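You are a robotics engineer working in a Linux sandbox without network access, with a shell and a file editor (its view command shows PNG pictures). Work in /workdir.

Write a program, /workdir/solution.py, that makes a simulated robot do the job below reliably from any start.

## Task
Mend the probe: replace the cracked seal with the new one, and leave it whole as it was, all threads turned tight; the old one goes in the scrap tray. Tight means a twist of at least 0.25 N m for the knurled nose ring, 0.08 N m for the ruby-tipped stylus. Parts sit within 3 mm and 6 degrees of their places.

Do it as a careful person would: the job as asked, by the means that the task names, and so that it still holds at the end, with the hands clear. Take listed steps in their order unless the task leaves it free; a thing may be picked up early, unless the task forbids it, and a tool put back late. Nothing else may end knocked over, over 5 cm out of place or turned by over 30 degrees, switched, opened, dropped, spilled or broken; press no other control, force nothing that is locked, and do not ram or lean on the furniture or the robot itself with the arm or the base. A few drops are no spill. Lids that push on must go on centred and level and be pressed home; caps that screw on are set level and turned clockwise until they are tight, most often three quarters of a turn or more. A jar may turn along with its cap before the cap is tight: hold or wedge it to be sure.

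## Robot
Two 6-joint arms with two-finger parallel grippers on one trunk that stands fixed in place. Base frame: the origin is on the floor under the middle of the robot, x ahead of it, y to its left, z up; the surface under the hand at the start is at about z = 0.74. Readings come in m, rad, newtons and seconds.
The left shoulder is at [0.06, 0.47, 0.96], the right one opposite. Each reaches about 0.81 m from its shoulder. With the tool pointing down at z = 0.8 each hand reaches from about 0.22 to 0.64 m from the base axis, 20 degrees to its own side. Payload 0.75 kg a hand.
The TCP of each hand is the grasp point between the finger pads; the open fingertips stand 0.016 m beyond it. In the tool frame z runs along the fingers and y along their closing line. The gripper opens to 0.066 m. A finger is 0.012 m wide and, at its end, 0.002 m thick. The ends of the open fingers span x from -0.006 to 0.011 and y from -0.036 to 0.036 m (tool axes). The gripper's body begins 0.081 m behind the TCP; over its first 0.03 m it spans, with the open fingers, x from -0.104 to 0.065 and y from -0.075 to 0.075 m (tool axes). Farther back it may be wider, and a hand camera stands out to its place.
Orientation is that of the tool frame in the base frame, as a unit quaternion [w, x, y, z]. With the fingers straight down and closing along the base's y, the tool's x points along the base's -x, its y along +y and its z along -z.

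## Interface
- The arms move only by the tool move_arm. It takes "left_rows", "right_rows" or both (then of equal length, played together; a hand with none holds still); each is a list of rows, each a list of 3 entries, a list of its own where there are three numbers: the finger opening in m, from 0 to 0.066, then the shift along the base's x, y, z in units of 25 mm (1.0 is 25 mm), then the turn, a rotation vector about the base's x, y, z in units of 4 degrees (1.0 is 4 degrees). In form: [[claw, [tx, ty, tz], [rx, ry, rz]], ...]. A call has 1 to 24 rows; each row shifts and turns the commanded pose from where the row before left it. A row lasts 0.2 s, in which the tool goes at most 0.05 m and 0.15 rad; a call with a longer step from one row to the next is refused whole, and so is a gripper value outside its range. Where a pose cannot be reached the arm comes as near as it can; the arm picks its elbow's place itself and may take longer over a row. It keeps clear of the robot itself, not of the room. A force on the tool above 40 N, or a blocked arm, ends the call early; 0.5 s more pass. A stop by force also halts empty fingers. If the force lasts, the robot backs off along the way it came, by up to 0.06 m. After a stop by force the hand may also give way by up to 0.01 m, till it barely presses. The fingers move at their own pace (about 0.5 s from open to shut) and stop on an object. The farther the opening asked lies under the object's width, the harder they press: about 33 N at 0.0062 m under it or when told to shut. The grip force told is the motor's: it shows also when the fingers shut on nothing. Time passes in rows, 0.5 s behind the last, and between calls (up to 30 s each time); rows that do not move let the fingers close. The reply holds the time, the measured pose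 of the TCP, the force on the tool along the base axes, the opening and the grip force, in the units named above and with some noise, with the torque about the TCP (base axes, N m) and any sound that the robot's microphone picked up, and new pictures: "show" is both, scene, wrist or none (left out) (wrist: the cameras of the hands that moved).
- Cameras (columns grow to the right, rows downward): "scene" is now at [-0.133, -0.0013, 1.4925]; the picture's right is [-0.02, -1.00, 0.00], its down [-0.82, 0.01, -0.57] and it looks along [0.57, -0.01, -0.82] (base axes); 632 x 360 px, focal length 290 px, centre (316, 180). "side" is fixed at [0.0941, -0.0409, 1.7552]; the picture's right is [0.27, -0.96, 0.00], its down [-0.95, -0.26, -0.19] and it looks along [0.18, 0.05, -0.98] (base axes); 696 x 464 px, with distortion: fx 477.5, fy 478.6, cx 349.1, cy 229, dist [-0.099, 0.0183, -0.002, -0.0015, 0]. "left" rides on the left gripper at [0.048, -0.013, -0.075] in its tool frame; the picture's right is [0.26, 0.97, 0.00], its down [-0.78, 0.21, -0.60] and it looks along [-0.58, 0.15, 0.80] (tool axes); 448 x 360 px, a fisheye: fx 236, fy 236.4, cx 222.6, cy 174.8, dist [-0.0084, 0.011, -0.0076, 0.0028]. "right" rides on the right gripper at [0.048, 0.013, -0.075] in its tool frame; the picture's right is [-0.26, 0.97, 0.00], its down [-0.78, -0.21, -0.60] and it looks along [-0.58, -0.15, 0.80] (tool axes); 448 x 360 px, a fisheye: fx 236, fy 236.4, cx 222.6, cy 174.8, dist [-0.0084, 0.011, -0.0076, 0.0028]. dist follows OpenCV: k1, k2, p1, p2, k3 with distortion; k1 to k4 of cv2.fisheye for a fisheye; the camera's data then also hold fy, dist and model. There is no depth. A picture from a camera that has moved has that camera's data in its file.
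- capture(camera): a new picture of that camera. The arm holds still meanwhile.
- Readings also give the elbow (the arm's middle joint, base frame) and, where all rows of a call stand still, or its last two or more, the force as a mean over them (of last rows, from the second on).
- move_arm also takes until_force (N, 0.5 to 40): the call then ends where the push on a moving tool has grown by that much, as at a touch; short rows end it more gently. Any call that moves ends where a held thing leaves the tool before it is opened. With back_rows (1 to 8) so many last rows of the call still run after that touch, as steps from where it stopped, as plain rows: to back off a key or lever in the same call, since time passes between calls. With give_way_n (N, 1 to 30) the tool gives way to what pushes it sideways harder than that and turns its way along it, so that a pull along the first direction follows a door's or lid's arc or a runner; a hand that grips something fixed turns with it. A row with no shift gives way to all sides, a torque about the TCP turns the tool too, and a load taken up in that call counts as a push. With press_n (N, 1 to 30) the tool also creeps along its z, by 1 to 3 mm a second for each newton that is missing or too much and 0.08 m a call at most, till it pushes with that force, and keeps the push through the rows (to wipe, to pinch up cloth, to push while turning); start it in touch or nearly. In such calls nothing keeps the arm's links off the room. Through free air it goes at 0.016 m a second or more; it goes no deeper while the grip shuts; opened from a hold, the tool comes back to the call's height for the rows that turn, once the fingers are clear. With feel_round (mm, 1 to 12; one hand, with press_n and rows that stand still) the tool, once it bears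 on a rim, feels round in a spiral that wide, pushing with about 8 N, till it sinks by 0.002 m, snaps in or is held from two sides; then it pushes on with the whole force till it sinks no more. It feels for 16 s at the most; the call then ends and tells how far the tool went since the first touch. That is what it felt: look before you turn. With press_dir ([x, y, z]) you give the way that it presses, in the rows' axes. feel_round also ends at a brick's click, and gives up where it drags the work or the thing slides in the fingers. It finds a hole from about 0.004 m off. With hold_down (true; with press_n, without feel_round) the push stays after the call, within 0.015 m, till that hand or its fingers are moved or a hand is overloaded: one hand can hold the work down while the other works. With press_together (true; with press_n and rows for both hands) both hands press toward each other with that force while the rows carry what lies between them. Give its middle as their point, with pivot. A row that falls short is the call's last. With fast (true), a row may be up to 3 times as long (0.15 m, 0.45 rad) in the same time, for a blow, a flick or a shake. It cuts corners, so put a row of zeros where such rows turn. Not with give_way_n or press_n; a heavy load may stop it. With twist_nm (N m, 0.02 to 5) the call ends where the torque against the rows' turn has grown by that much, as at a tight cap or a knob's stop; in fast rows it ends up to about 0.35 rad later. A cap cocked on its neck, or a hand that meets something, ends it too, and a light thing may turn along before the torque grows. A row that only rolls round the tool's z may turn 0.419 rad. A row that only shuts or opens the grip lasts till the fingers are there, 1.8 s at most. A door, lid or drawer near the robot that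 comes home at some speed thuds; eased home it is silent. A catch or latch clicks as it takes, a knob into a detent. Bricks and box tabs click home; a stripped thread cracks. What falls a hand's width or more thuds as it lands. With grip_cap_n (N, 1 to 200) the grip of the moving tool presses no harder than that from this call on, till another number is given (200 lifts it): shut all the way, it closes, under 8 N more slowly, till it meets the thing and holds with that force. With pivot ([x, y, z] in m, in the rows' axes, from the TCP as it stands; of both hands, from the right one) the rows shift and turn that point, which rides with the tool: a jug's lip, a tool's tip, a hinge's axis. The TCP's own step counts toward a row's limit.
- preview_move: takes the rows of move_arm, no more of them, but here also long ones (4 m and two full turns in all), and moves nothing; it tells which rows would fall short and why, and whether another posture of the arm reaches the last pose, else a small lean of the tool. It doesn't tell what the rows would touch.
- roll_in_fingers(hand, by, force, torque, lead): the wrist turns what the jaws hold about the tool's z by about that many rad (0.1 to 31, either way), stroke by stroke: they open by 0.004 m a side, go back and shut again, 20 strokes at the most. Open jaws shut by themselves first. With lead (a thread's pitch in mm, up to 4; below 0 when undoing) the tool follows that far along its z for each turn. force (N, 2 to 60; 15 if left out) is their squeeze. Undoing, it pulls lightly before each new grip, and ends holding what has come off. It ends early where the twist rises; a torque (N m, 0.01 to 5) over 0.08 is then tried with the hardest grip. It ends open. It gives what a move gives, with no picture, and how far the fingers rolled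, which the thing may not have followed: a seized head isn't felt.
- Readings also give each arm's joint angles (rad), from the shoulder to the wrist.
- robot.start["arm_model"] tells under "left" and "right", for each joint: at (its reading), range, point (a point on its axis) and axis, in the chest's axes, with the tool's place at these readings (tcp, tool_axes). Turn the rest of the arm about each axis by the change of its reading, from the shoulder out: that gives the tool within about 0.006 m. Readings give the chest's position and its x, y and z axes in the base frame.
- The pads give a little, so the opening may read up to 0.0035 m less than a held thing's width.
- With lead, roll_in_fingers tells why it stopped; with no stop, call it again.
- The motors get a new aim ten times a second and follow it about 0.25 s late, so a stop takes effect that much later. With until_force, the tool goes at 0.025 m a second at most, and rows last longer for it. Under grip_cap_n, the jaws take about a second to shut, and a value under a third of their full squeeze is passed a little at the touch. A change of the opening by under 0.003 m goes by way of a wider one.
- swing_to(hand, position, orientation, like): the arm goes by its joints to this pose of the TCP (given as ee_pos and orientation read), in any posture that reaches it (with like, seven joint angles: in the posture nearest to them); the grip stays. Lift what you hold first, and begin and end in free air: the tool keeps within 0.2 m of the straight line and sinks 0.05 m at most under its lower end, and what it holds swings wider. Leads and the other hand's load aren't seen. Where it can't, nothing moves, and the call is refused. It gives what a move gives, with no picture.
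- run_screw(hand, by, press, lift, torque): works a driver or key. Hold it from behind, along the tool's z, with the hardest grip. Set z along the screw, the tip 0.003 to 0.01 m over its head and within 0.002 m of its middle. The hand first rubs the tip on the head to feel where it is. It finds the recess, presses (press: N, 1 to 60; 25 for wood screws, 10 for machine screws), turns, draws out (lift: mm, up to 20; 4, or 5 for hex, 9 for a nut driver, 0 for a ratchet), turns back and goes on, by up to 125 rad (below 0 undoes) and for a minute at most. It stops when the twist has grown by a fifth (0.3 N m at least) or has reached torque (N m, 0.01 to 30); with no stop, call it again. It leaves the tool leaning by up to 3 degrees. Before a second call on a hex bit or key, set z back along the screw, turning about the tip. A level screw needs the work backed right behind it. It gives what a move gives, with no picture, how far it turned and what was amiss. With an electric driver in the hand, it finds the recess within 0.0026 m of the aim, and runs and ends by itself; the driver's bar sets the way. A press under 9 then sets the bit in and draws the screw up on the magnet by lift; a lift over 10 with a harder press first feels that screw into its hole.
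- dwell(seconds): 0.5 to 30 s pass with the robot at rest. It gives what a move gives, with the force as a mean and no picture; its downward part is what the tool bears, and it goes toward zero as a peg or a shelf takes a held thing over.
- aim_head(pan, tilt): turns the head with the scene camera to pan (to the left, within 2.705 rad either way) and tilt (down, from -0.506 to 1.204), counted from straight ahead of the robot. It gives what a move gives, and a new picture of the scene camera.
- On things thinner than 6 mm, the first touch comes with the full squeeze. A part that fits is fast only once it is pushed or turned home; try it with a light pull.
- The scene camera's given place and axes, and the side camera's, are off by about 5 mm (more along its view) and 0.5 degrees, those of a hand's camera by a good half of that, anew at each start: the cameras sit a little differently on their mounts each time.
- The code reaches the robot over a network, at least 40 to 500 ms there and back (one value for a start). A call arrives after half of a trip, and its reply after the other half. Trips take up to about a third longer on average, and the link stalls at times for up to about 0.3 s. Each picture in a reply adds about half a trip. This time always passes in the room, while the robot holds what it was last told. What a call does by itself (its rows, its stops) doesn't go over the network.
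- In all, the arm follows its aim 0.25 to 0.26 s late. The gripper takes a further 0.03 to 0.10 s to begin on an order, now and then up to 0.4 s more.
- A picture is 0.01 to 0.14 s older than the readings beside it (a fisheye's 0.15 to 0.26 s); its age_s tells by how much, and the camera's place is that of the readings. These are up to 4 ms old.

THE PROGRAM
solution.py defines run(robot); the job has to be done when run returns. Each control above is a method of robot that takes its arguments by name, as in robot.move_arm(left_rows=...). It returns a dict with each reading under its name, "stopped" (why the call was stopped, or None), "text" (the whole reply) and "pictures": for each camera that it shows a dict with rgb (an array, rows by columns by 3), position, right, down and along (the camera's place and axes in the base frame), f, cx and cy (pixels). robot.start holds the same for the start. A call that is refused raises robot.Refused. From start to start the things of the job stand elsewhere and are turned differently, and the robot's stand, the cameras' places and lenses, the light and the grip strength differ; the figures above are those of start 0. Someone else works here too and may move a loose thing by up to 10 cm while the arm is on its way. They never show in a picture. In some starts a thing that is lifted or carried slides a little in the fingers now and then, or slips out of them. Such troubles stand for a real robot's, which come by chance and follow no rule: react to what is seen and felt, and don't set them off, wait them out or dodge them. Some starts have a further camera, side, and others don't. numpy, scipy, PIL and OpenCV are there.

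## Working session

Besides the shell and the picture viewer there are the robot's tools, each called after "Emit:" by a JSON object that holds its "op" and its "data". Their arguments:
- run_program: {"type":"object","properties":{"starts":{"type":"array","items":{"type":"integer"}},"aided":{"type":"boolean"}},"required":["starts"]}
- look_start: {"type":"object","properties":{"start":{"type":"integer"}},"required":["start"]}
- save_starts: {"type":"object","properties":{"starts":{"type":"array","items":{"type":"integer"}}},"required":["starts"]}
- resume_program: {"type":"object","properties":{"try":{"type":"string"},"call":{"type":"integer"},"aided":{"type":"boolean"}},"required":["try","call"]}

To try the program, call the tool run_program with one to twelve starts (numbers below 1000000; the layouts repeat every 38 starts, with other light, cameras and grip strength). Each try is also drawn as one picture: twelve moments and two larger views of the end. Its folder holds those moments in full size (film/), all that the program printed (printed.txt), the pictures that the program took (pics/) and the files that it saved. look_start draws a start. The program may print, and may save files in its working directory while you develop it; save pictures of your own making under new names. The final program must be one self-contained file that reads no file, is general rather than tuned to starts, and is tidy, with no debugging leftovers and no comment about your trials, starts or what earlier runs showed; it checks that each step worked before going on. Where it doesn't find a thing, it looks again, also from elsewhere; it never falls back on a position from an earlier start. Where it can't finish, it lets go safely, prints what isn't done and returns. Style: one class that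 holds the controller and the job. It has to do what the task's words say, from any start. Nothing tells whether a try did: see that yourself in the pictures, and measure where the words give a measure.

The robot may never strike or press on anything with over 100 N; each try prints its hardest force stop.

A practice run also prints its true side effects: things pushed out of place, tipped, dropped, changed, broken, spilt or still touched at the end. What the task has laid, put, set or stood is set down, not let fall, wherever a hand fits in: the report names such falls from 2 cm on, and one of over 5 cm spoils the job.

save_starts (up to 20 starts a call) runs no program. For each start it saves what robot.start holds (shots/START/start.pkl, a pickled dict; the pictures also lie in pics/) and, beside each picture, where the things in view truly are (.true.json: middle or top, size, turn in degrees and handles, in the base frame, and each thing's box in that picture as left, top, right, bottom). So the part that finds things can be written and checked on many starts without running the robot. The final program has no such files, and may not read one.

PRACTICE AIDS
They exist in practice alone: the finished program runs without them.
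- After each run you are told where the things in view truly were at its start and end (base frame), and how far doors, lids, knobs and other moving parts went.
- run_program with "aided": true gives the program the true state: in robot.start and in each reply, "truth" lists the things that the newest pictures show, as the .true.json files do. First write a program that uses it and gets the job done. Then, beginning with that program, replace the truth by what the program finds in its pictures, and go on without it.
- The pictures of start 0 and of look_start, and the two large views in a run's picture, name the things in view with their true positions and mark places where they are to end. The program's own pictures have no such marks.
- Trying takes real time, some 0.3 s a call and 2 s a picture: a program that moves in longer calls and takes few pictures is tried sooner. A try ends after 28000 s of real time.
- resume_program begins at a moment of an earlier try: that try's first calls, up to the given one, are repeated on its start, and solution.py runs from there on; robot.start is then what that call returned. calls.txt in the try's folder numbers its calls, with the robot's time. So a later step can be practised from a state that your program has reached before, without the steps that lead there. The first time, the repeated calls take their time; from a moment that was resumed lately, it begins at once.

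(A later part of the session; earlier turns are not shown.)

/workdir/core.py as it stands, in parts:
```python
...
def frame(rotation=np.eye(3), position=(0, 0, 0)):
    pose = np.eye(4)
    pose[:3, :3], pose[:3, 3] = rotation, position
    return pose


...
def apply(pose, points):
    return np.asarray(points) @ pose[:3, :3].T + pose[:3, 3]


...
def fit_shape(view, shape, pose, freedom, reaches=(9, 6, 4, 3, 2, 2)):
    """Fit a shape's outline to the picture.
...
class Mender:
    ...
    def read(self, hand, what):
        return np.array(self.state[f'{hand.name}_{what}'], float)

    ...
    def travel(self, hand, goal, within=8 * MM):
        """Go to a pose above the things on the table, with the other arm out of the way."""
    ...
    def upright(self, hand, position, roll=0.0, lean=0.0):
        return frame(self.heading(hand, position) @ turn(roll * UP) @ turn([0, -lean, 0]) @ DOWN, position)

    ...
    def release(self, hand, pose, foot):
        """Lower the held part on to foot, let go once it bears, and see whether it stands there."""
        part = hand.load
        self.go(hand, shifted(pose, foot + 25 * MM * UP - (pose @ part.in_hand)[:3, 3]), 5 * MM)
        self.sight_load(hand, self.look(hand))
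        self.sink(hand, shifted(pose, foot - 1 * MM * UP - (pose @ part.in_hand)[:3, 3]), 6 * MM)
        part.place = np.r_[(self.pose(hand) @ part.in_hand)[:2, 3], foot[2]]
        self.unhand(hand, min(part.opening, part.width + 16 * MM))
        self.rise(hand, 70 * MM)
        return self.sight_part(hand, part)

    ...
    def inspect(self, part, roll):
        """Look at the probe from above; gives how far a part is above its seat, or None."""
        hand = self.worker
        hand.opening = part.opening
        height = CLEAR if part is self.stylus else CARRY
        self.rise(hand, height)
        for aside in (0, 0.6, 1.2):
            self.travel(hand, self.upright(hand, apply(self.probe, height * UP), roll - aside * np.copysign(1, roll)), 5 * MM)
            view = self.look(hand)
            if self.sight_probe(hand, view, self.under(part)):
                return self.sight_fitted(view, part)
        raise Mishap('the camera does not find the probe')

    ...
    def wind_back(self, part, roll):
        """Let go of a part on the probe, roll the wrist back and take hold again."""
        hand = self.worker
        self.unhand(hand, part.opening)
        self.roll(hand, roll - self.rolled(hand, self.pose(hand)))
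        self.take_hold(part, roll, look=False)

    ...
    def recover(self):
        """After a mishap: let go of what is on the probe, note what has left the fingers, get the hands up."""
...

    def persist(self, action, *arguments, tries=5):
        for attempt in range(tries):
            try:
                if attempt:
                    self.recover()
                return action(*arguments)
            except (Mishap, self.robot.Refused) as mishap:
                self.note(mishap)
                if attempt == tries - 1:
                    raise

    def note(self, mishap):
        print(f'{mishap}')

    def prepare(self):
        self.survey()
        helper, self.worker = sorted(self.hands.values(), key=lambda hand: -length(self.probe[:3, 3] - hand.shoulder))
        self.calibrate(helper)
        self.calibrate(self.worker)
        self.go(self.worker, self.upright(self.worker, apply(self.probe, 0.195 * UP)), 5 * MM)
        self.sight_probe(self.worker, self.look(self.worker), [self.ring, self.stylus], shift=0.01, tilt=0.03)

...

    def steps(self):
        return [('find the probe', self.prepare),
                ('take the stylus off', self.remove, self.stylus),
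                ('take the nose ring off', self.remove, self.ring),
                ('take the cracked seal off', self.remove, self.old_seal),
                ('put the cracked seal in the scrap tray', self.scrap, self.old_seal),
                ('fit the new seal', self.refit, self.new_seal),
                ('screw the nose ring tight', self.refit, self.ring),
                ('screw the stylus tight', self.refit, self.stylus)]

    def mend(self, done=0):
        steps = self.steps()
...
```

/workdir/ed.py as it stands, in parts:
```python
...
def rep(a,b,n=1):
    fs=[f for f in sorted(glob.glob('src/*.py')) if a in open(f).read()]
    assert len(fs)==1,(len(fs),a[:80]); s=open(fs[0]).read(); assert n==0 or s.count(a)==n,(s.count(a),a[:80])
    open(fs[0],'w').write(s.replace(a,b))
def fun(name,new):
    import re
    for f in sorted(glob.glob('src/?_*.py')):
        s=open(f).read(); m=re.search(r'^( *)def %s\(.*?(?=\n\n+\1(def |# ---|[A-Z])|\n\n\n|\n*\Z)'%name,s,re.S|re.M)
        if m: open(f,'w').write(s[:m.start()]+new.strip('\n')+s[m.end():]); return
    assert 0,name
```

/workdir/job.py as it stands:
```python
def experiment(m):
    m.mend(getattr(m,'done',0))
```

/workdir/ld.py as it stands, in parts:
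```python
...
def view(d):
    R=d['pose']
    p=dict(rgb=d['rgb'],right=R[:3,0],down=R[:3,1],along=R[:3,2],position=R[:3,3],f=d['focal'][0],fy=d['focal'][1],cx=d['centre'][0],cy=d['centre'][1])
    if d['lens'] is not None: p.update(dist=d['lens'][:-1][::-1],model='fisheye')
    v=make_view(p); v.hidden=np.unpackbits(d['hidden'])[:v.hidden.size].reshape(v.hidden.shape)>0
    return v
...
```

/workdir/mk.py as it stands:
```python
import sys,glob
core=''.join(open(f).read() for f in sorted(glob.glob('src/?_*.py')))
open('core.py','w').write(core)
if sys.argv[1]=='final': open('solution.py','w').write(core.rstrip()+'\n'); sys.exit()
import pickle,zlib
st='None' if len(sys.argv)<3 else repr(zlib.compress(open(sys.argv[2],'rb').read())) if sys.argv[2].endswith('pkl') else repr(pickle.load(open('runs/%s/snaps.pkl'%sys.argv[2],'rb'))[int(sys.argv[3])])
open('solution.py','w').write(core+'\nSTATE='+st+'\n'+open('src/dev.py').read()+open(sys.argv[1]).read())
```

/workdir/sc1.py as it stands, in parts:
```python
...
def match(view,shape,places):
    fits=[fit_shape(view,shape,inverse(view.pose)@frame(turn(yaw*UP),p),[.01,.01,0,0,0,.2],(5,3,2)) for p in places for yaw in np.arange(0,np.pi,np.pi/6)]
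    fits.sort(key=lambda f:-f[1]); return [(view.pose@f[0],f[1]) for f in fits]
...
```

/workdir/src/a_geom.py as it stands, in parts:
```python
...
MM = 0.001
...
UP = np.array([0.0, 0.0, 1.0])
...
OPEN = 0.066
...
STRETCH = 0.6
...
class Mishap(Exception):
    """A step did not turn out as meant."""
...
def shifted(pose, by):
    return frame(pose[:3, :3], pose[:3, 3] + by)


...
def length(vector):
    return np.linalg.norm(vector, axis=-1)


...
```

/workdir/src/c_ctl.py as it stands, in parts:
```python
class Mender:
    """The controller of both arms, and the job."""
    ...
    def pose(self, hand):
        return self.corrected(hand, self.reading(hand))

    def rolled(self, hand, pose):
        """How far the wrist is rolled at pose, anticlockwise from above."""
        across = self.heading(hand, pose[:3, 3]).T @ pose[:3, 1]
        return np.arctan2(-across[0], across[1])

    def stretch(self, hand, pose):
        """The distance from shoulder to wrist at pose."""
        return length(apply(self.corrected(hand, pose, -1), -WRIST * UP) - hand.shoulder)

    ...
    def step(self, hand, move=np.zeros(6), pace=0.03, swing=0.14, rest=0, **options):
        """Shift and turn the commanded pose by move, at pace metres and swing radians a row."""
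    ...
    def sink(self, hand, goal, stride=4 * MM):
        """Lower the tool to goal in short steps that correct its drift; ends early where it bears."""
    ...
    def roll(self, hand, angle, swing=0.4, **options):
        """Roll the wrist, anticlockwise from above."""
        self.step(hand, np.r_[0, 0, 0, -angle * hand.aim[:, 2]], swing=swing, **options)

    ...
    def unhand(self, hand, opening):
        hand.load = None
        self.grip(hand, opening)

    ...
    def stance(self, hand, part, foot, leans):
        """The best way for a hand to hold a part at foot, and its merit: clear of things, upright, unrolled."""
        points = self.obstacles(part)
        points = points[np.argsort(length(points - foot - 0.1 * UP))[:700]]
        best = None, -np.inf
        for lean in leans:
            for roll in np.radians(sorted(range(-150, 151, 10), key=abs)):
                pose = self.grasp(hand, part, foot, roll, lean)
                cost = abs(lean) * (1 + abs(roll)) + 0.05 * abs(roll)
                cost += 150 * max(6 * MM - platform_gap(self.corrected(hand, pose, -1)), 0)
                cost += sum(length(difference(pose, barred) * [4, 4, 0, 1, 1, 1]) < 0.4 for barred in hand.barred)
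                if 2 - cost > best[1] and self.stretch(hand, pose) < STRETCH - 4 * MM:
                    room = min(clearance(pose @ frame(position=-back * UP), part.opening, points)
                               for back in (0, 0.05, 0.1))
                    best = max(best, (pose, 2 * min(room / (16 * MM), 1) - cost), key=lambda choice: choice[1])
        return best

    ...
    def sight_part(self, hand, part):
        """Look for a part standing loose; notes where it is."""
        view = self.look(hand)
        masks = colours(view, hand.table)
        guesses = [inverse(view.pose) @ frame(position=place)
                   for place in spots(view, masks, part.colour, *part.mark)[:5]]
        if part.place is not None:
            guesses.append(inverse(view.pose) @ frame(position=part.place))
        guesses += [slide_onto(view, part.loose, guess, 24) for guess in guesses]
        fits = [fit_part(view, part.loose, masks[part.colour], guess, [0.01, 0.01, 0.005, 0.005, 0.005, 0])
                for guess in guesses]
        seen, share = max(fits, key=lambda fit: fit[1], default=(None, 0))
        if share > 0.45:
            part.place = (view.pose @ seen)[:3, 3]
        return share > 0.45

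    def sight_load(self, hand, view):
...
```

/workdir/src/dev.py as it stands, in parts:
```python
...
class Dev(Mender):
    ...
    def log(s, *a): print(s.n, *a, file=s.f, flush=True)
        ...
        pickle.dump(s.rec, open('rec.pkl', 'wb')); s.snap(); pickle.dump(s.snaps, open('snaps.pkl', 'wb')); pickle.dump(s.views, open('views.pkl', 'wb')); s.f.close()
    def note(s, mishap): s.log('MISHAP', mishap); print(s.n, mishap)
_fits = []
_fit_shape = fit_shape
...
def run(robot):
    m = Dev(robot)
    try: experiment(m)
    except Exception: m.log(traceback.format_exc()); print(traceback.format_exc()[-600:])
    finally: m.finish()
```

```bash
cd /workdir; cat ed.py; python3 - <<'E'
from ed import *
rep("""        self.unhand(hand, part.opening)
        self.roll(hand, roll - self.rolled(hand, self.pose(hand)))""","""        self.unhand(hand, OPEN)
        self.roll(hand, roll - self.rolled(hand, self.pose(hand)))""")
rep("""                cost = abs(lean) * (1 + abs(roll)) + 0.05 * abs(roll)
""","""                stretch = self.stretch(hand, pose)
                cost = abs(lean) * (1 + abs(roll)) + 0.05 * abs(roll) + 8 * max(stretch - STRETCH + 20 * MM, 0)
""")
rep("if 2 - cost > best[1] and self.stretch(hand, pose) < STRETCH - 4 * MM:","if 2 - cost > best[1] and stretch < STRETCH - 4 * MM:")
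rep("""        self.sink(hand, shifted(pose, foot - 1 * MM * UP - (pose @ part.in_hand)[:3, 3]), 6 * MM)
""","""        goal = shifted(pose, foot - 1 * MM * UP - (pose @ part.in_hand)[:3, 3])
        for short in (0, 8 * MM, 10 * MM):
            if self.pose(hand)[2, 3] > goal[2, 3] + short:
                self.sink(hand, goal, 6 * MM)
        if self.pose(hand)[2, 3] > goal[2, 3] + 15 * MM:
            raise Mishap(f'the {part.name} does not get down')
""")
rep("""        seen, share = max(fits, key=lambda fit: fit[1], default=(None, 0))
        if share > 0.45:
            part.place = (view.pose @ seen)[:3, 3]
        return share > 0.45
""","""        found = [((view.pose @ seen)[:3, 3], share) for seen, share in fits if share > 0.45]
        if found:
            last = found[0][0] if part.place is None else part.place
            part.place = max(found, key=lambda match: match[1] + 0.2 * (length(match[0] - last) < 25 * MM))[0]
        return bool(found)
""")
E
cat rp.py | head -60
```

```text
import glob
def rep(a,b,n=1):
    fs=[f for f in sorted(glob.glob('src/*.py')) if a in open(f).read()]
    assert len(fs)==1,(len(fs),a[:80]); s=open(fs[0]).read(); assert n==0 or s.count(a)==n,(s.count(a),a[:80])
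    open(fs[0],'w').write(s.replace(a,b))
def fun(name,new):
    import re
    for f in sorted(glob.glob('src/?_*.py')):
        s=open(f).read(); m=re.search(r'^( *)def %s\(.*?(?=\n\n+\1(def |# ---|[A-Z])|\n\n\n|\n*\Z)'%name,s,re.S|re.M)
        if m: open(f,'w').write(s[:m.start()]+new.strip('\n')+s[m.end():]); return
    assert 0,name
"""replay all sightings of the given runs with the present code"""
import os; os.environ['OMP_NUM_THREADS']='1'; os.environ['OPENBLAS_NUM_THREADS']='1'
from ld import *
import core,glob,re,sys,zlib,collections,multiprocessing as mp
cv2.setNumThreads(1)
fits=[]; _f=core.fit_shape
def f(*a,**k): r=_f(*a,**k); fits.append(r+(a[1],)); return r
core.fit_shape=f
class Rb: start=pickle.load(open('shots/0/start.pkl','rb'))
def restore(S,n):
    m=Mender(Rb); new=m.parts; m.__dict__.update(pickle.loads(zlib.decompress(S[n])))
    for p,q in zip(m.parts,new):
        for k,x in q.__dict__.items():
            if k not in ('place','in_hand','engaged'): setattr(p,k,x)
    return m
def one(r):
    V={d['n']:d for d in load(r[5:])}; S=pickle.load(open(r+'/snaps.pkl','rb')); T=[]; out=[]; st=''; cur=None
    for l in open(r+'/log.txt'):
        x=re.search(r'>> (remove|refit|scrap|calibrate) (.*)',l)
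        if x: st=x[1][:3]+' '+x[2]; name=x[2]
        if 'SIGHT_' not in l and 'LIES' not in l: continue
        n=int(l.split()[0]); k=l.split()[1].replace('SIGHT_',''); d=V[n]; tag=r[5:].replace('_start','_')+':%d'%n
        if cur!=n:
            cur=n; m=restore(S,n-1); m.state=pickle.loads(zlib.decompress(S[n]))['state']; h=m.hands[d['hand']]; h.mount=d['mount']; v=view(d); m.look=lambda h:v
        part=next((p for p in m.parts if p.name==name),None); del fits[:]
        best=lambda:max([q[1] for q in fits if q[2]>12],default=0)
        if k=='PROBE':
            if st[:3]=='cal': m.sight_probe(h,v,[m.ring,m.stylus],shift=.03,tilt=.08,span=90); out.append((('PROBE','cal'),best(),tag)); continue
            on=part.thread and not h.load and m.pose(h)[2,3]<TABLE+(0.2 if part is m.stylus else 0.162)
            m.sight_probe(h,v,m.under(part)+[part]*bool(on)); out.append((('PROBE',''),best(),tag))
        if k=='FITTED':
            z=m.sight_fitted(v,part); out.append(((k,name),best() if z is not None else -best(),tag))
            if z is not None: out.append((('height',name),z*1e3,tag))
            nxt={'ref new seal':[m.ring,m.stylus,m.old_seal],'ref nose ring':[m.stylus],'rem nose ring':[m.stylus],'rem cracked seal':[m.ring,m.new_seal]}.get(st,[])
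            for p in nxt: del fits[:]; z=m.sight_fitted(v,p); out.append((('absent',p.name),-best()*(z is not None),tag))
        if k=='LOAD': m.sight_load(h,v); out.append(((k,name),best(),tag)); out.append((('askew',name),-abs(h.load.in_hand[0,2]-d['load'][1][0,2]),tag))
        if k=='PROBE' and st=='ref new seal' and h.load:
            for p in m.parts[1:]: del fits[:]; z=m.sight_fitted(v,p); out.append((('bare',p.name),-best()*(z is not None),tag))
        if k=='PART':
            ok=m.sight_part(h,part); out.append(((k,name),best() if ok else -best(),tag))
            if ok and m.pose(h)[2,3]>TABLE+.14:
                P=part.place; part.place=None; ok=m.sight_part(h,part); out.append((('blind',name),-length(part.place-P)*1e3 if ok else -999,tag)); part.place=P
            for c,_ in part.loose: hide(v,apply(inverse(v.pose),c*1.3+part.place))
            part.place=part.place+[.05,.04,0]; del fits[:]; ok=m.sight_part(h,part); out.append((('gone',name),-best()*ok,tag))
        if k=='LIES_IN_TRAY': out.append((('TRAY',''),float(m.lies_in_tray(h,part)),tag))
    return out,T
if __name__=='__main__':
    D=collections.defaultdict(list)
    TT=[]
    for o,T in mp.Pool().map(one,sorted(sum((glob.glob('runs/%s*'%a) for a in sys.argv[1:]),[]))):
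        TT+=T
        for k,x,t in o: D[k].append((x,t))
    np.set_printoptions(precision=2)
    for k in sorted(D):
        v=sorted(D[k]); print(*k,len(v),np.percentile([x[0] for x in v],[0,3,10,50,100]),v[0][1],v[1][1])
    pickle.dump(TT,open('v/tints.pkl','wb'))
```

```bash
cd /workdir; for f in runs/0{2[6-9],3*}*/log.txt; do grep -H -B1 "MISHAP.*slipped" $f | grep -v MISHAP | sed -e 's/runs\///; s/\/log.txt//; s/T\[[^]]*\]//; s/  */ /g' | cut -c1-290; done
```

```text
027_start27-262 move r t398 p[ 18.9 -118.5 163.6] tilt[-0.8 -0.2] q6 -0.26 gap 0.0/26N F[2 1 1] stopped in row 6 (right hand): the held thing left the tool; RESET <knu[ 14 -125 12] y-74 t0>
031_start17-255 move l t378 p[-70.7 175.3 166.7] tilt[-0.5 0.1] q6 -0.06 gap 0.0/26N F[3 0 0] stopped in row 6 (left hand): the held thing left the tool; RESET <knu[-78 177 12] y-15 t0>
031_start22-262 move l t338 p[-23.2 139.5 170.6] tilt[-0. 0.1] q6 0.24 gap 0.0/25N F[ 2 -2 1] stopped in row 6 (left hand): the held thing left the tool; RESET <knu[-53 126 12] y-85 t0>
032_start119-111 move l t166 p[ 0.7 0.3 171.6] tilt[-0.1 0.3] q6 2.73 gap 0.0/24N F[-3 4 -1] stopped in row 1 (left hand): the held thing left the tool; RESET <knu[ 0 0 100] y57 t0>
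032_start124-285 move l t356 p[ 38.6 112. 165.4] tilt[0. 0.1] q6 -0.51 gap 0.0/24N F[ 6 -4 1] stopped in row 6 (left hand): the held thing left the tool; RESET <knu[ 32 124 12] y-111 t0>
033_start147-261 move l t417 p[-77.7 94.1 166.6] tilt[-0.2 0.5] q6 -0.67 gap 38.8/0N F[ 0 0 -5] heard: thud <knu[-109 94 21] y-117 t20>
```

```bash
cd /workdir; python3 - <<'E'
from ed import *
fun('persist','''
    def persist(self, action, *arguments, tries=5):
        """Do an action, recovering and beginning anew after a mishap; tells whether it got done."""
        for attempt in range(tries):
            try:
                if attempt:
                    self.recover()
                action(*arguments)
                return True
            except (Mishap, self.robot.Refused, ValueError, cv2.error) as mishap:
                print(f'Mishap: {mishap}.')
        return False
''')
rep('''    def note(self, mishap):
        print(f'{mishap}')

''','')
fun('steps','''
    def steps(self):
        return [('find the probe', self.prepare),
                ('take the stylus off', self.remove, self.stylus),
                ('take the nose ring off', self.remove, self.ring),
                ('take the cracked seal off', self.remove, self.old_seal),
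                ('put the cracked seal in the scrap tray', self.scrap, self.old_seal),
                ('fit the new seal', self.refit, self.new_seal),
                ('screw the nose ring tight', self.refit, self.ring),
                ('screw the stylus tight', self.refit, self.stylus)]
''')
fun('mend','''
    def mend(self):
        """Work through the steps till one fails, clear the hands, and report."""
        steps = self.steps()
        while steps and self.persist(*steps[0][1:]):
            steps.pop(0)
        undone = [step[0] for step in steps]
        if not self.persist(self.let_go, tries=3):
            undone.append('clear the hands')
        print(f'Not done: {"; ".join(undone)}.' if undone else 'The probe is mended.')
''')
rep('''    def note(s, mishap): s.log('MISHAP', mishap); print(s.n, mishap)
''','''    def steps(s): return Mender.steps(s)[getattr(s, 'done', 0):]
    def persist(s, *a, **k):
        r = Mender.persist(s, *a, **k); s.done = getattr(s, 'done', 0) + 1; return r
''')
rep('''    m = Dev(robot)
''','''    m = Dev(robot)
    def init(e, text): m.log('MISHAP', text); print(m.n, end=' ')
    Mishap.__init__ = init
''')
rep('''    def prepare(self):
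''','''    def prepare(self):
        """Survey the table, calibrate both hands, and choose the nearer one to work on the probe."""
''')
E
echo 'def experiment(m):
    m.mend()' > job.py
python3 mk.py job.py; awk 'length>120{print FILENAME":"FNR": "$0}' src/?_*.py
```

```text
src/c_ctl.py:128:             if attempt == tries or (length(miss[:2]) < within + attempt * 0.15 * MM and abs(miss[2]) < max(within, 1.5 * MM)
src/c_ctl.py:319:         pose, share, _ = fit_shape(view, shape, frame(), [3 * MM, 3 * MM, 5 * MM] + [0.004] * 3, (16, 12, 8, 5, 3, 2, 2))
src/d_job.py:137:             self.travel(hand, self.upright(hand, apply(self.probe, height * UP), roll - aside * np.copysign(1, roll)), 5 * MM)
```

```bash
cd /workdir; python3 - <<'E'
from ed import *
rep('''            if attempt == tries or (length(miss[:2]) < within + attempt * 0.15 * MM and abs(miss[2]) < max(within, 1.5 * MM)
                                    and length(miss[3:5]) < 0.008 + 5 * within and abs(miss[5]) < 0.1):
                break
''','''            placed = length(miss[:2]) < within + attempt * 0.15 * MM and abs(miss[2]) < max(within, 1.5 * MM)
            aligned = length(miss[3:5]) < 0.008 + 5 * within and abs(miss[5]) < 0.1
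            if attempt == tries or (placed and aligned):
                break
''')
rep('''        pose, share, _ = fit_shape(view, shape, frame(), [3 * MM, 3 * MM, 5 * MM] + [0.004] * 3, (16, 12, 8, 5, 3, 2, 2))
''','''        freedom = [3 * MM, 3 * MM, 5 * MM] + [0.004] * 3
        pose, share, _ = fit_shape(view, shape, frame(), freedom, (16, 12, 8, 5, 3, 2, 2))
''')
rep('''        for aside in (0, 0.6, 1.2):
            self.travel(hand, self.upright(hand, apply(self.probe, height * UP), roll - aside * np.copysign(1, roll)), 5 * MM)
''','''        for aside in np.copysign((0, 0.6, 1.2), roll):
            self.travel(hand, self.upright(hand, apply(self.probe, height * UP), roll - aside), 5 * MM)
''')
E
python3 mk.py job.py; python3 - <<'E'
import ast,re
s=open('/workdir/core.py').read(); t=ast.parse(s)
names=[n.name for n in ast.walk(t) if isinstance(n,ast.FunctionDef)]+[x.id for n in t.body if isinstance(n,ast.Assign) for tt in n.targets for x in ast.walk(tt) if isinstance(x,ast.Name)]
print([n for n in names if len(re.findall(r'\b%s\b'%n,s))<2])
for f in ast.walk(t):
    if isinstance(f,ast.FunctionDef):
        st={x.id for x in ast.walk(f) if isinstance(x,ast.Name) and isinstance(x.ctx,ast.Store)}|{a.arg for a in f.args.args}
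        ld={x.id for x in ast.walk(f) if isinstance(x,ast.Name) and isinstance(x.ctx,ast.Load)}
        u=st-ld-{'_'}
        if u: print(f.name,u)
print(len(s.split('\n')), [m.start() for m in re.finditer(r'\n\n\n\n',s)], re.findall(r'\n\n\n    .*',s))
E
```

```text
['run', '__init__']
heading {'self'}
kinematics {'self'}
sits_well {'self'}
sight_load {'self'}
1171 [] []
```

Emit:
{"op": "run_program", "data": {"starts": [140,150,153,156,159,163,166,170,172,176,181,187], "aided": true}}

```text
start 140: the program ran to its end; ended at 509 s after 389 calls; force stops 0; side effects: none; picture: runs/034_start140/film.png
truly, at the start (base frame, m): new seal middle [0.315, 0.102, 0.745], turned 119.0 degrees; knurled nose ring middle [0.41, 0.05, 0.837], turned -90.0 degrees; ruby-tipped stylus middle [0.41, 0.05, 0.876], turned -90.0 degrees; scrap top [0.285, -0.181, 0.744], turned -84.0 degrees; scrap tray middle [0.285, -0.181, 0.754], turned -84.0 degrees
truly, at the end (base frame, m): new seal middle [0.41, 0.05, 0.839], turned 134.0 degrees; knurled nose ring middle [0.41, 0.05, 0.837], turned 44.0 degrees; ruby-tipped stylus middle [0.41, 0.05, 0.876], turned -2.0 degrees; cracked seal middle [0.284, -0.179, 0.749], turned -174.0 degrees; scrap top [0.285, -0.181, 0.744], turned -84.0 degrees; bearing block middle [0.28, -0.78, 0.753], turned -82.0 degrees; flanged bush middle [0.38, -0.8, 0.755], turned -90.0 degrees
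204 Mishap: the new seal is not where it was.
The probe is mended.

start 150: the program ran to its end; ended at 630 s after 403 calls; force stops 0; side effects: none; picture: runs/034_start150/film.png
truly, at the start (base frame, m): new seal middle [0.302, 0.107, 0.745], turned 5.0 degrees; knurled nose ring middle [0.46, 0.1, 0.837], turned -90.0 degrees; ruby-tipped stylus middle [0.46, 0.1, 0.876], turned -90.0 degrees; scrap top [0.402, -0.119, 0.744], turned -61.0 degrees; scrap tray middle [0.402, -0.119, 0.754], turned -61.0 degrees
truly, at the end (base frame, m): new seal middle [0.46, 0.1, 0.839], turned -4.0 degrees; knurled nose ring middle [0.46, 0.1, 0.837], turned 36.0 degrees; ruby-tipped stylus middle [0.46, 0.1, 0.876], turned 3.0 degrees; cracked seal middle [0.401, -0.119, 0.749], turned -146.0 degrees; scrap top [0.401, -0.12, 0.744], turned -61.0 degrees; bearing block middle [0.33, -0.73, 0.753], turned -82.0 degrees
209 Mishap: the new seal is not where it was.
The probe is mended.

start 153: the program ran to its end; ended at 540 s after 422 calls; force stops 0; side effects: none; picture: runs/034_start153/film.png
truly, at the start (base frame, m): new seal middle [0.326, 0.215, 0.745], turned -156.0 degrees; knurled nose ring middle [0.41, 0.05, 0.837], turned -90.0 degrees; ruby-tipped stylus middle [0.41, 0.05, 0.876], turned -90.0 degrees; scrap top [0.432, -0.242, 0.744], turned -66.0 degrees; scrap tray middle [0.432, -0.242, 0.754], turned -66.0 degrees; leaflet middle [0.552, 0.184, 0.873], turned -89.0 degrees
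truly, at the end (base frame, m): new seal middle [0.41, 0.05, 0.839], turned -163.0 degrees; knurled nose ring middle [0.41, 0.05, 0.837], turned 42.0 degrees; ruby-tipped stylus middle [0.41, 0.05, 0.876], turned 0.0 degrees; cracked seal middle [0.431, -0.242, 0.749], turned -97.0 degrees; scrap top [0.432, -0.242, 0.744], turned -66.0 degrees; bearing block middle [0.28, -0.78, 0.753], turned -82.0 degrees
8 Mishap: the probe and the scrap tray were not both found.
The probe is mended.

start 156: the program ran to its end; ended at 524 s after 379 calls; force stops 0; side effects: none; picture: runs/034_start156/film.png
truly, at the start (base frame, m): new seal middle [0.438, 0.152, 0.745], turned -160.0 degrees; knurled nose ring middle [0.41, 0.05, 0.837], turned -90.0 degrees; ruby-tipped stylus middle [0.41, 0.05, 0.876], turned -90.0 degrees; scrap top [0.363, -0.25, 0.744], turned -77.0 degrees; scrap tray middle [0.363, -0.25, 0.754], turned -77.0 degrees; leaflet middle [0.693, -0.023, 0.873], turned -93.0 degrees
truly, at the end (base frame, m): new seal middle [0.41, 0.05, 0.839], turned 81.0 degrees; knurled nose ring middle [0.41, 0.05, 0.837], turned 46.0 degrees; ruby-tipped stylus middle [0.41, 0.05, 0.876], turned -2.0 degrees; cracked seal middle [0.363, -0.248, 0.749], turned -113.0 degrees; scrap top [0.362, -0.251, 0.744], turned -77.0 degrees; bearing block middle [0.28, -0.78, 0.753], turned -82.0 degrees; scrap tray middle [0.362, -0.251, 0.754], turned -77.0 degrees
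The probe is mended.

start 159: the program ran to its end; ended at 554 s after 406 calls; force stops 0; side effects: none; picture: runs/034_start159/film.png
truly, at the start (base frame, m): new seal middle [0.274, -0.04, 0.745], turned 75.0 degrees; knurled nose ring middle [0.36, 0.05, 0.837], turned -90.0 degrees; ruby-tipped stylus middle [0.36, 0.05, 0.876], turned -90.0 degrees; scrap top [0.273, -0.219, 0.744], turned -127.0 degrees; scrap tray middle [0.273, -0.219, 0.754], turned -127.0 degrees; leaflet middle [0.598, -0.069, 0.873], turned -101.0 degrees
truly, at the end (base frame, m): new seal middle [0.36, 0.05, 0.839], turned 108.0 degrees; knurled nose ring middle [0.36, 0.05, 0.837], turned 49.0 degrees; ruby-tipped stylus middle [0.36, 0.05, 0.876], turned 12.0 degrees; cracked seal middle [0.273, -0.218, 0.749], turned 177.0 degrees; scrap top [0.273, -0.218, 0.744], turned -126.0 degrees; bearing block middle [0.23, -0.78, 0.753], turned -82.0 degrees; scrap tray middle [0.273, -0.218, 0.754], turned -126.0 degrees; flanged bush middle [0.33, -0.8, 0.755], turned -90.0 degrees
The probe is mended.

start 163: the program ran to its end; ended at 504 s after 393 calls; force stops 0; side effects: none; picture: runs/034_start163/film.png
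truly, at the start (base frame, m): new seal middle [0.276, 0.091, 0.745], turned -69.0 degrees; knurled nose ring middle [0.41, 0.05, 0.837], turned -90.0 degrees; ruby-tipped stylus middle [0.41, 0.05, 0.876], turned -90.0 degrees; scrap top [0.348, -0.139, 0.744], turned -105.0 degrees; scrap tray middle [0.348, -0.139, 0.754], turned -105.0 degrees; leaflet middle [0.61, 0.059, 0.873], turned -75.0 degrees
truly, at the end (base frame, m): new seal middle [0.41, 0.05, 0.839], turned -61.0 degrees; knurled nose ring middle [0.41, 0.05, 0.837], turned 40.0 degrees; ruby-tipped stylus middle [0.41, 0.05, 0.876], turned -2.0 degrees; cracked seal middle [0.349, -0.138, 0.749], turned -56.0 degrees; scrap top [0.348, -0.139, 0.744], turned -105.0 degrees; bearing block middle [0.28, -0.78, 0.753], turned -82.0 degrees
The probe is mended.

start 166: the program ran to its end; ended at 573 s after 409 calls; force stops 0; side effects: none; picture: runs/034_start166/film.png
truly, at the start (base frame, m): new seal middle [0.511, 0.305, 0.745], turned -32.0 degrees; knurled nose ring middle [0.41, 0.05, 0.837], turned -90.0 degrees; ruby-tipped stylus middle [0.41, 0.05, 0.876], turned -90.0 degrees; scrap top [0.348, -0.267, 0.744], turned -123.0 degrees; scrap tray middle [0.348, -0.267, 0.754], turned -123.0 degrees; leaflet middle [0.621, -0.078, 0.873], turned -81.0 degrees
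truly, at the end (base frame, m): new seal middle [0.41, 0.05, 0.839], turned -66.0 degrees; knurled nose ring middle [0.41, 0.05, 0.837], turned 39.0 degrees; ruby-tipped stylus middle [0.41, 0.05, 0.876], turned 0.0 degrees; cracked seal middle [0.348, -0.266, 0.749], turned 161.0 degrees; scrap top [0.347, -0.269, 0.744], turned -123.0 degrees; bearing block middle [0.28, -0.78, 0.753], turned -82.0 degrees; scrap tray middle [0.347, -0.269, 0.754], turned -123.0 degrees; flanged bush middle [0.38, -0.8, 0.755], turned -90.0 degrees
132 Mishap: the nose ring slipped.
The probe is mended.

start 170: the program ran to its end; ended at 571 s after 438 calls; force stops 0; side effects: none; picture: runs/034_start170/film.png
truly, at the start (base frame, m): new seal middle [0.337, 0.151, 0.745], turned -86.0 degrees; knurled nose ring middle [0.36, -0.05, 0.837], turned -90.0 degrees; ruby-tipped stylus middle [0.36, -0.05, 0.876], turned -90.0 degrees; scrap top [0.294, -0.284, 0.744], turned -88.0 degrees; leaflet middle [0.547, -0.094, 0.873], turned -88.0 degrees; scrap tray middle [0.294, -0.284, 0.754], turned -88.0 degrees
truly, at the end (base frame, m): new seal middle [0.36, -0.05, 0.839], turned -64.0 degrees; knurled nose ring middle [0.36, -0.05, 0.837], turned 44.0 degrees; ruby-tipped stylus middle [0.36, -0.05, 0.876], turned 13.0 degrees; cracked seal middle [0.293, -0.285, 0.749], turned -145.0 degrees; scrap top [0.296, -0.283, 0.744], turned -88.0 degrees; scrap tray middle [0.296, -0.283, 0.754], turned -88.0 degrees
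237 Mishap: the new seal is not where it was.
The probe is mended.

start 172: the program ran to its end; ended at 572 s after 431 calls; force stops 0; side effects: none; picture: runs/034_start172/film.png
truly, at the start (base frame, m): new seal middle [0.277, 0.163, 0.745], turned -75.0 degrees; knurled nose ring middle [0.46, 0.1, 0.837], turned -90.0 degrees; ruby-tipped stylus middle [0.46, 0.1, 0.876], turned -90.0 degrees; scrap top [0.341, -0.127, 0.744], turned -79.0 degrees; scrap tray middle [0.341, -0.127, 0.754], turned -79.0 degrees; leaflet middle [0.662, -0.022, 0.873], turned -71.0 degrees
truly, at the end (base frame, m): new seal middle [0.46, 0.1, 0.839], turned -61.0 degrees; knurled nose ring middle [0.46, 0.1, 0.837], turned -11.0 degrees; ruby-tipped stylus middle [0.46, 0.1, 0.876], turned 5.0 degrees; cracked seal middle [0.34, -0.125, 0.749], turned 153.0 degrees; scrap top [0.342, -0.127, 0.744], turned -79.0 degrees; bearing block middle [0.33, -0.73, 0.753], turned -82.0 degrees; flanged bush middle [0.43, -0.75, 0.755], turned -90.0 degrees
115 Mishap: the nose ring slipped.
130 Mishap: the nose ring slipped.
The probe is mended.

start 176: the program ran to its end; ended at 619 s after 390 calls; force stops 0; side effects: none; picture: runs/034_start176/film.png
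truly, at the start (base frame, m): new seal middle [0.448, 0.185, 0.745], turned -167.0 degrees; knurled nose ring middle [0.41, -0.05, 0.837], turned -90.0 degrees; ruby-tipped stylus middle [0.41, -0.05, 0.876], turned -90.0 degrees; scrap top [0.277, -0.278, 0.744], turned -99.0 degrees; scrap tray middle [0.277, -0.278, 0.754], turned -99.0 degrees; leaflet middle [0.576, -0.104, 0.873], turned -96.0 degrees
truly, at the end (base frame, m): new seal middle [0.41, -0.05, 0.839], turned -90.0 degrees; knurled nose ring middle [0.41, -0.05, 0.837], turned 53.0 degrees; ruby-tipped stylus middle [0.41, -0.05, 0.876], turned 0.0 degrees; cracked seal middle [0.276, -0.278, 0.749], turned -140.0 degrees; scrap top [0.276, -0.279, 0.744], turned -99.0 degrees; scrap tray middle [0.276, -0.279, 0.754], turned -99.0 degrees
The probe is mended.

start 181: the program ran to its end; ended at 565 s after 409 calls; force stops 0; side effects: none; picture: runs/034_start181/film.png
truly, at the start (base frame, m): new seal middle [0.359, 0.275, 0.745], turned 35.0 degrees; knurled nose ring middle [0.325, 0.184, 0.837], turned -45.0 degrees; ruby-tipped stylus middle [0.325, 0.184, 0.876], turned -45.0 degrees; scrap top [0.438, -0.105, 0.744], turned -15.0 degrees; leaflet middle [0.494, 0.365, 0.873], turned -41.0 degrees; scrap tray middle [0.438, -0.105, 0.754], turned -15.0 degrees
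truly, at the end (base frame, m): new seal middle [0.326, 0.184, 0.839], turned 140.0 degrees; knurled nose ring middle [0.325, 0.184, 0.837], turned 93.0 degrees; ruby-tipped stylus middle [0.325, 0.184, 0.876], turned 54.0 degrees; cracked seal middle [0.436, -0.108, 0.749], turned -56.0 degrees; scrap top [0.438, -0.105, 0.744], turned -15.0 degrees; leaflet middle [0.494, 0.365, 0.873], turned -41.0 degrees
The probe is mended.

start 187: the program ran to its end; ended at 528 s after 392 calls; force stops 0; side effects: none; picture: runs/034_start187/film.png
truly, at the start (base frame, m): new seal middle [0.418, 0.046, 0.745], turned -132.0 degrees; knurled nose ring middle [0.41, -0.05, 0.837], turned -90.0 degrees; ruby-tipped stylus middle [0.41, -0.05, 0.876], turned -90.0 degrees; scrap top [0.408, -0.284, 0.744], turned -53.0 degrees; scrap tray middle [0.408, -0.284, 0.754], turned -53.0 degrees; leaflet middle [0.647, 0.063, 0.873], turned -104.0 degrees
truly, at the end (base frame, m): new seal middle [0.41, -0.05, 0.839], turned 70.0 degrees; knurled nose ring middle [0.41, -0.05, 0.837], turned 46.0 degrees; ruby-tipped stylus middle [0.41, -0.05, 0.876], turned 0.0 degrees; cracked seal middle [0.409, -0.284, 0.749], turned -103.0 degrees; scrap top [0.409, -0.283, 0.744], turned -53.0 degrees; scrap tray middle [0.409, -0.283, 0.754], turned -53.0 degrees
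The probe is mended.
```

```bash
cd /workdir; python3 chk.py 034; python3 st4.py 034 | tail -12; ls runs/034_start153/; ./l 034_start153 1 22 150
```

```text
034_start140 | ring b0.14 n17 27@53 44@48 63@44 | ylus b0.11 n17 10@-2 15@-2 32@-2 | F23 fr1 pick5
034_start150 | ring b0.12 n18 36@43 44@40 60@37 | ylus b0.11 n17 12@3 12@3 27@3 | F29 fr2 pick5
034_start153 | ring b0.17 n16 24@52 40@47 63@42 | ylus b0.14 n18 18@0 24@0 20@0 | F25 fr2 pick4
034_start156 | ring b0.11 n16 28@57 45@52 64@46 | ylus b0.10 n17 8@-2 17@-2 33@-2 | F24 fr1 pick4
034_start159 | ring b0.16 n18 30@58 47@53 56@49 | ylus b0.11 n14 10@21 18@15 28@12 | F22 fr2 pick4
034_start163 | ring b0.17 n16 28@48 32@43 58@40 | ylus b0.12 n17 12@3 18@-2 32@-2 | F23 fr0 pick4
034_start166 | ring b0.14 n16 31@48 40@42 54@39 | ylus b0.11 n16 15@0 13@0 30@0 | F26 fr2 pick4
    slip   p[ -7.3 129.1 49.7] <knu[ -9 127 12] y-87 t0>
034_start170 | ring b0.10 n16 29@54 47@48 64@44 | ylus b0.08 n18 4@13 26@13 25@13 | F23 fr1 pick6
034_start172 | ring b0.13 n17 31@-2 42@-7 60@-11 | ylus b0.10 n18 20@5 28@5 22@5 | F22 fr1 pick4
    slip  p[ 1.5 -1.4 141.1] <knu[ 0 0 100] y53 t0>  p[ 3.4 -2.9 162.7]
    slip  p[ 0.9 -2. 143.3] <knu[ 0 0 100] y58 t0>  p[ 3.2 -4.4 167.1]
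034_start176 | ring b0.15 n18 30@63 45@58 62@53 | ylus b0.13 n18 16@0 10@0 15@0 | F21 fr1 pick4
034_start181 | ring b0.15 n17 30@101 38@96 56@93 | ylus b0.12 n18 13@54 7@54 13@54 | F23 fr2 pick5
034_start187 | ring b0.15 n19 39@49 51@49 62@46 | ylus b0.17 n18 6@0 9@0 24@0 | F21 fr1 pick4
0.587 034_start159 162 cracked seal 1.0 2.0 [-6.3  9.4  6.4]
0.596 034_start176 196 new seal 2.8 0.0 [-2.3  6.5  7.5]
est foot [-1.6 -0.9  1.7  6.2 27.7] true [0. 0. 1. 4. 4. 4.]
0.289 034_start176 156 cracked seal 4.3 4.0 [-1.  -2.2 13. ]
0.292 034_start170 158 cracked seal 4.8 4.0 [-3.3 -2.4  5.9]
0.331 034_start159 200 cracked seal 5.9 4.0 [-0.1 -1.4  6.4]
0.358 034_start166 204 cracked seal 5.5 4.0 [0.3 1.  9.2]
0.369 034_start140 190 cracked seal 5.2 4.0 [1.2 0.6 3.2]
0.374 034_start156 180 cracked seal 4.8 4.0 [ 0.2 -0.9  9.3]
0.391 034_start187 153 cracked seal 6.5 4.0 [-7.  -5.7 11.9]
0.431 034_start153 221 cracked seal 3.6 4.0 [-7.3 -4.1  3.5]
0.066 156 xy [1.1 2.4 3.6 5.3] z [-5.7 -3.  -0.2  2.3  4.6]
calls.txt
film
film.png
log.txt
pics
printed.txt
rec.pkl
scene262.pkl
scene5.pkl
scene6.pkl
scene7.pkl
scene8.pkl
scene9.pkl
snaps.pkl
solution.py
views.pkl
1 l p[268.3 109.3 1095.5] [-0.5 1.] q0.01 66.1 F[0 0 1] T0.11 
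2 l p[221.1 498.7 1060.9] [0.8 -0.2] q0.00 66.1 F[4 1 4] T0.11 
3 r p[327.8 -130.3 1048.7] [-0.9 -0.8] q0.01 66.1 F[0 0 0] T-0.08 
4 r p[219.9 -499.6 1063.9] [1.3 0.1] q-0.02 66.1 F[4 -2 3] T-0.13 
5 aim_ r {pan: 0, : 0.95} p[219.5 -499.4 1063.8] tilt[1.2 0.2] q-0.02 66.1 F[3 0 3] T-0.1 
6 aim_ r {pan: 0.3, : 0.85} p[219.4 -499.4 1063.6] tilt[1.2 0.2] q-0.02 66.1 F[4 1 2] T-0.12 
7 aim_ r {pan: -0.3, : 0.85} p[219.2 -499.4 1063.4] tilt[1.1 0.3] q-0.02 66.1 F[3 2 2] T-0.07 
8 aim_ r {pan: 0, : 1.15} p[219.1 -499.4 1063.3] tilt[1.1 0.4] q-0.02 66.1 F[3 1 2] T-0.14 
8 MISHAP the probe and the scrap tray were not both found
8 >> recover
9 aim_ r {pan: 0, : 0.95} p[219.1 -499.4 1063.2] tilt[1.1 0.4] q-0.02 66.1 F[3 1 1] T-0.11 
9 >> calibrate right
10 r p[-35.3 -63.9 205.6] [-0.4 -0.9] q-0.00 66.1 F[-10 -15 -4] T-0.11 
11 r p[-36.3 -55.1 217.4] [-0.1 -0.1] q-0.01 66.1 F[-1 -1 1] T0.04 
13 PROBE bias [2.3 2.4 -0.7] [-4.9 1.7 1.] 0.59/175 0.59/177 0.46/179 .. 0.60/176
13 >> calibrate left
14 r p[-33.8 -51.7 210.7] [2.7 -4.6] q0.01 66.1 F[10 14 2] T0.08 
15 r p[-190.2 -550.7 327.6] [1.3 -0.5] q-0.09 66.1 F[3 0 2] T-0.1 
16 l p[-19.5 24.2 208.4] [-0.9 0.9] q-0.00 66.1 F[-9 11 -3] T0.08 
17 l p[-15. 18.8 220.3] [-0.4 0.2] q-0.01 66.1 F[-10 11 -3] T0.08 
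19 PROBE bias [-4.4 -7.9 1.1] [0.3 -3.7 2.7] 0.26/191 0.75/202 0.64/202 .. 0.75/202
20 l p[1.7 0.7 196.3] [0.3 -0.2] q-0.07 66.1 F[-12 13 -3] T0.06 
21 PROBE bias [-4.8 -7.2 -0.2] [0.4 -3.6 2.7] 0.96/231 0.97/231 .. 0.97/231
21 >> remove stylus
22 l p[2.5 0. 210.1] [0.4 -0.1] q-0.07 39.9 F[-12 13 -3] T0.06 
```

```bash
cd /workdir; ./l 034_start172 108 150 170; echo; ./l 034_start166 126 142 170
```

```text
108 l p[-1.4 0.6 108.4] [-0.3 0.3] q-2.70 65.9 F[3 -3 -3] T0.01 
109 l p[-1.4 0.2 109.3] [-0.3 0.3] q-2.70 65.9 F[-1 1 -4] T-0.05 
110 l p[-0.5 0.5 109.7] [-0.2 0.3] q-2.70 47.1 F[1 0 0] T0.02 
111 l p[-0.7 0. 109.8] [-0.2 0.2] q-2.31 47.1 F[-6 5 -5] T-0.16 <knu[0 0 100] y133 t0>
112 l p[0.7 1.1 111.5] [-0.2 0.2] q2.69 47.1 F[4 -3 -2] T-0.09 <knu[0 0 101] y60 t1>
113 l p[0.7 -0.3 117.6] [-0.2 0.1] q2.69 47.1 F[2 -1 -6] T-0.07 <knu[1 -2 108] y60 t0>
113 COMES_OFF .. 
114 l p[1.5 -1.4 141.1] [-0.3 0.3] q2.70 48.1 F[0 0 -3] T-0.09 <knu[0 0 100] y53 t0>
115 l p[3.4 -2.9 162.7] [0.1 0.] q2.70 0.0/24N F[3 -2 2] T0.01 the held thing left the tool; RESET 
115 MISHAP the nose ring slipped
115 >> recover
116 l p[2.3 -2.2 160.6] [-0.1 0.2] q2.70 65.9 F[-5 6 0] T0.03 
116 >> remove nose ring
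117 l p[0.3 -1.7 155.4] [-0.5 0.1] q-2.68 65.9 F[-8 6 -1] T0.06 
118 l p[0.7 -1.6 170.9] [-0. -0.2] q-2.72 65.9 F[6 -6 -3] T0.11 
119 PROBE bias [-1.8 -0.3 0.1] [2.6 0. -1.5] 0.92/169 0.92/169 .. 0.92/169
119 FITTED 1.8 0.91/74 .. 0.91/74
120 l p[0.6 0.7 157.6] [0.5 -0.3] q-2.70 65.9 F[2 -1 4] T-0.08 
121 PROBE bias [-1.3 -0.9 -1.6] [2.5 0.3 -1.7] 0.95/246 0.94/246 .. 0.95/246
122 l p[0.6 0.4 127.5] [-0.3 0.3] q-2.70 65.9 F[1 0 3] T-0.04 
123 PROBE bias [-1.3 -0.8 -2.2] [2.5 0.2 -1.8] 0.83/280 0.83/280 .. 0.83/280
124 l p[-0.3 1.1 119.7] [-0. 0.1] q-2.70 65.9 F[4 -2 2] T-0.05 
125 l p[0.1 0.9 115.8] [-0.1 0.1] q-2.70 65.9 F[1 0 4] T-0.11 
126 l p[-0.7 0.1 110.8] [-0.3 0.4] q-2.70 65.9 F[-2 4 1] T-0.12 
127 l p[0.5 0.1 110.5] [0. 0.2] q-2.70 48.1 F[4 -2 4] T-0.06 <knu[0 0 100] y52 t0>
128 l p[1.2 -1.6 118.2] [0.1 0.1] q-2.70 48.1 F[2 0 -5] T-0.09 <knu[0 -2 108] y52 t0>
128 COMES_OFF .. 
129 l p[0.9 -2. 143.3] [-0. 0.1] q-2.69 48.8 F[1 0 -4] T-0.12 <knu[0 0 100] y58 t0>
130 l p[3.2 -4.4 167.1] [0.1 0.1] q-2.69 0.0/26N F[4 -3 3] T0.03 the held thing left the tool; RESET 
130 MISHAP the nose ring slipped
130 >> recover
131 l p[2.1 -3.1 162.7] [-0.2 0.2] q-2.69 65.9 F[-4 4 -2] T-0.01 
131 >> remove nose ring
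132 l p[0.3 -0.1 168.6] [-0. 0.1] q-2.69 65.9 F[13 -12 1] T0.08 
133 PROBE bias [-1.3 -0.3 -0.3] [2.5 0.2 -1.5] 0.91/172 0.91/172 .. 0.91/172
133 FITTED 1.4 0.91/75 .. 0.91/75
134 l p[-0.2 1. 159.2] [0.1 -0.] q-2.71 65.9 F[1 0 3] T0.07 
135 l p[-0.2 1.1 154.3] [-0.1 0.2] q-2.70 65.9 F[-1 3 3] T-0.1 
136 PROBE bias [-1. -0.7 -1.5] [2.4 0.3 -1.7] 0.94/251 0.94/251 .. 0.94/251
137 l p[-0.1 -0.4 125.6] [-0.2 -0.2] q-2.70 65.9 F[0 0 3] T-0.08 
138 PROBE bias [-1.3 -0.7 -2.3] [2.4 0.2 -1.9] 0.83/282 0.83/282 .. 0.83/282
139 l p[-0.3 -0.2 120.4] [-0.1 -0.3] q-2.70 65.9 F[1 -1 3] T-0.08 
140 l p[-0.5 0. 117.] [-0.1 -0.3] q-2.70 65.9 F[0 0 3] T-0.11 
141 l p[-0.8 0.8 112.5] [-0. 0.2] q-2.69 65.9 F[1 0 3] T-0.07 
142 l p[-0.6 1.7 109.4] [0.1 0.4] q-2.70 65.9 F[-2 2 2] T0.1 
143 l p[-1.2 0.7 109.1] [0.1 0.2] q-2.70 47.3 F[-7 6 1] T0.15 
144 l p[-1.6 1.1 111.3] [-0.1 0.4] q-2.70 47.3 F[4 -3 -7] T-0.04 <knu[0 0 103] y57 t0>
145 l p[-3. 2.5 116.9] [-0.5 0.9] q-2.70 47.3 F[1 -1 -6] T-0.06 <knu[-2 2 108] y57 t1>
145 COMES_OFF .. 
146 l p[-3. 2.2 136.9] [-0.9 1.2] q-2.70 47.3 F[1 0 -5] T-0.08 <knu[-2 2 128] y58 t1>
147 l p[-3.8 2.8 166.] [-1.3 1.6] q-2.69 47.3 F[2 -1 -6] T-0.14 <knu[-3 3 157] y58 t2>
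147 FREE_SPOT [-12. 124. 0.] .. 
148 truth <knu[-2 3 158] y58 t2> <cra[0 0 99] y-90 t0>
148 LOAD None [2.3 0.1 21.6] [0. -0.] 0.73/91 0.70/91 0.69/91 .. 0.74/91
149 l p[-0.6 0.4 170.] [-0.3 0.8] q0.01 47.3 F[10 -8 -3] T-0.09 <knu[-3 2 161] y-147 t1>
150 l p[-13.5 128.5 171.6] [-0.4 0.1] q0.00 47.3 F[9 -7 -2] T0.06 <knu[-15 130 163] y-136 t1>

126 l p[0.3 0.7 162.1] [-0.9 1.4] q2.72 48.4 F[-1 -1 -6] T0.03 <knu[-1 1 151] y64 t1>
126 FREE_SPOT [-7. 128. -0.] .. 
127 truth <knu[0 1 152] y64 t1> <cra[0 0 99] y-90 t0>
127 LOAD None [0.4 0. 22.] [0.1 -0.] 0.64/94 0.64/94 0.71/94 .. 0.71/94
128 l p[1.8 -2.5 166.7] [-0.5 0.4] q0.03 48.4 F[11 -15 -1] T0.11 <knu[1 -2 155] y-90 t1>
129 l p[-5.6 126.9 174.4] [0.3 0.] q0.03 48.1 F[9 -8 -2] T-0.02 <knu[-8 126 162] y-83 t0>
130 PART stylus [-103.2 -53.4 -0.1] 0.96/28 0.96/28 0.93/28 .. 0.96/28
131 truth <knu[-9 126 162] y-83 t0>
131 PART new seal [103.5 260. -2.2] 0.62/26 0.58/26 0.62/26 .. 0.62/26
131 >> release left
132 l p[-7.3 129.1 49.7] [-0.1 -0.2] q0.05 0.0/23N F[3 -2 0] T-0.02 the held thing left the tool; RESET <knu[-9 127 12] y-87 t0>
132 MISHAP the nose ring slipped
132 >> recover
133 l p[-7.1 129. 49.6] [-0. -0.3] q0.05 66.0 F[1 0 1] T0. 
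134 l p[-4.4 125.8 166.6] [-0.1 -0.2] q0.04 66.0 F[-1 0 -6] T0.1 
134 >> remove nose ring
135 l p[-4. 125.8 169.9] [-0.1 -0.3] q-2.67 66.0 F[2 -2 -5] T0.13 
136 l p[-1.7 -2.3 165.4] [-0.2 0.1] q-2.68 66.0 F[-10 11 -2] T0.12 
137 PROBE bias [1.9 12.5 1.1] [-1.1 3.5 0.4] 0.99/176 0.99/176 .. 0.99/176
137 FITTED None 0.25/80 .. 0.25/80
137 >> find nose ring
138 l p[-0.8 -2.3 165.4] [-0.5 0.3] q-0.00 66.0 F[-8 11 -2] T-0.12 
139 l p[-21.1 145.4 177.9] [0.3 -0.3] q0.05 66.0 F[8 -8 -2] T0.01 
140 l p[-21.7 146. 177.4] [0.3 -0.4] q0.05 66.0 F[9 -8 0] T-0.01 
141 PART nose ring [-7.6 128.6 -0.4] 1.00/49 0.00/17 0.50/12 .. 1.00/49
141 >> remove cracked seal
142 l p[-1.4 -1.3 167.6] [-0.3 0.3] q0.03 52.0 F[-9 12 -1] T0.07 
```

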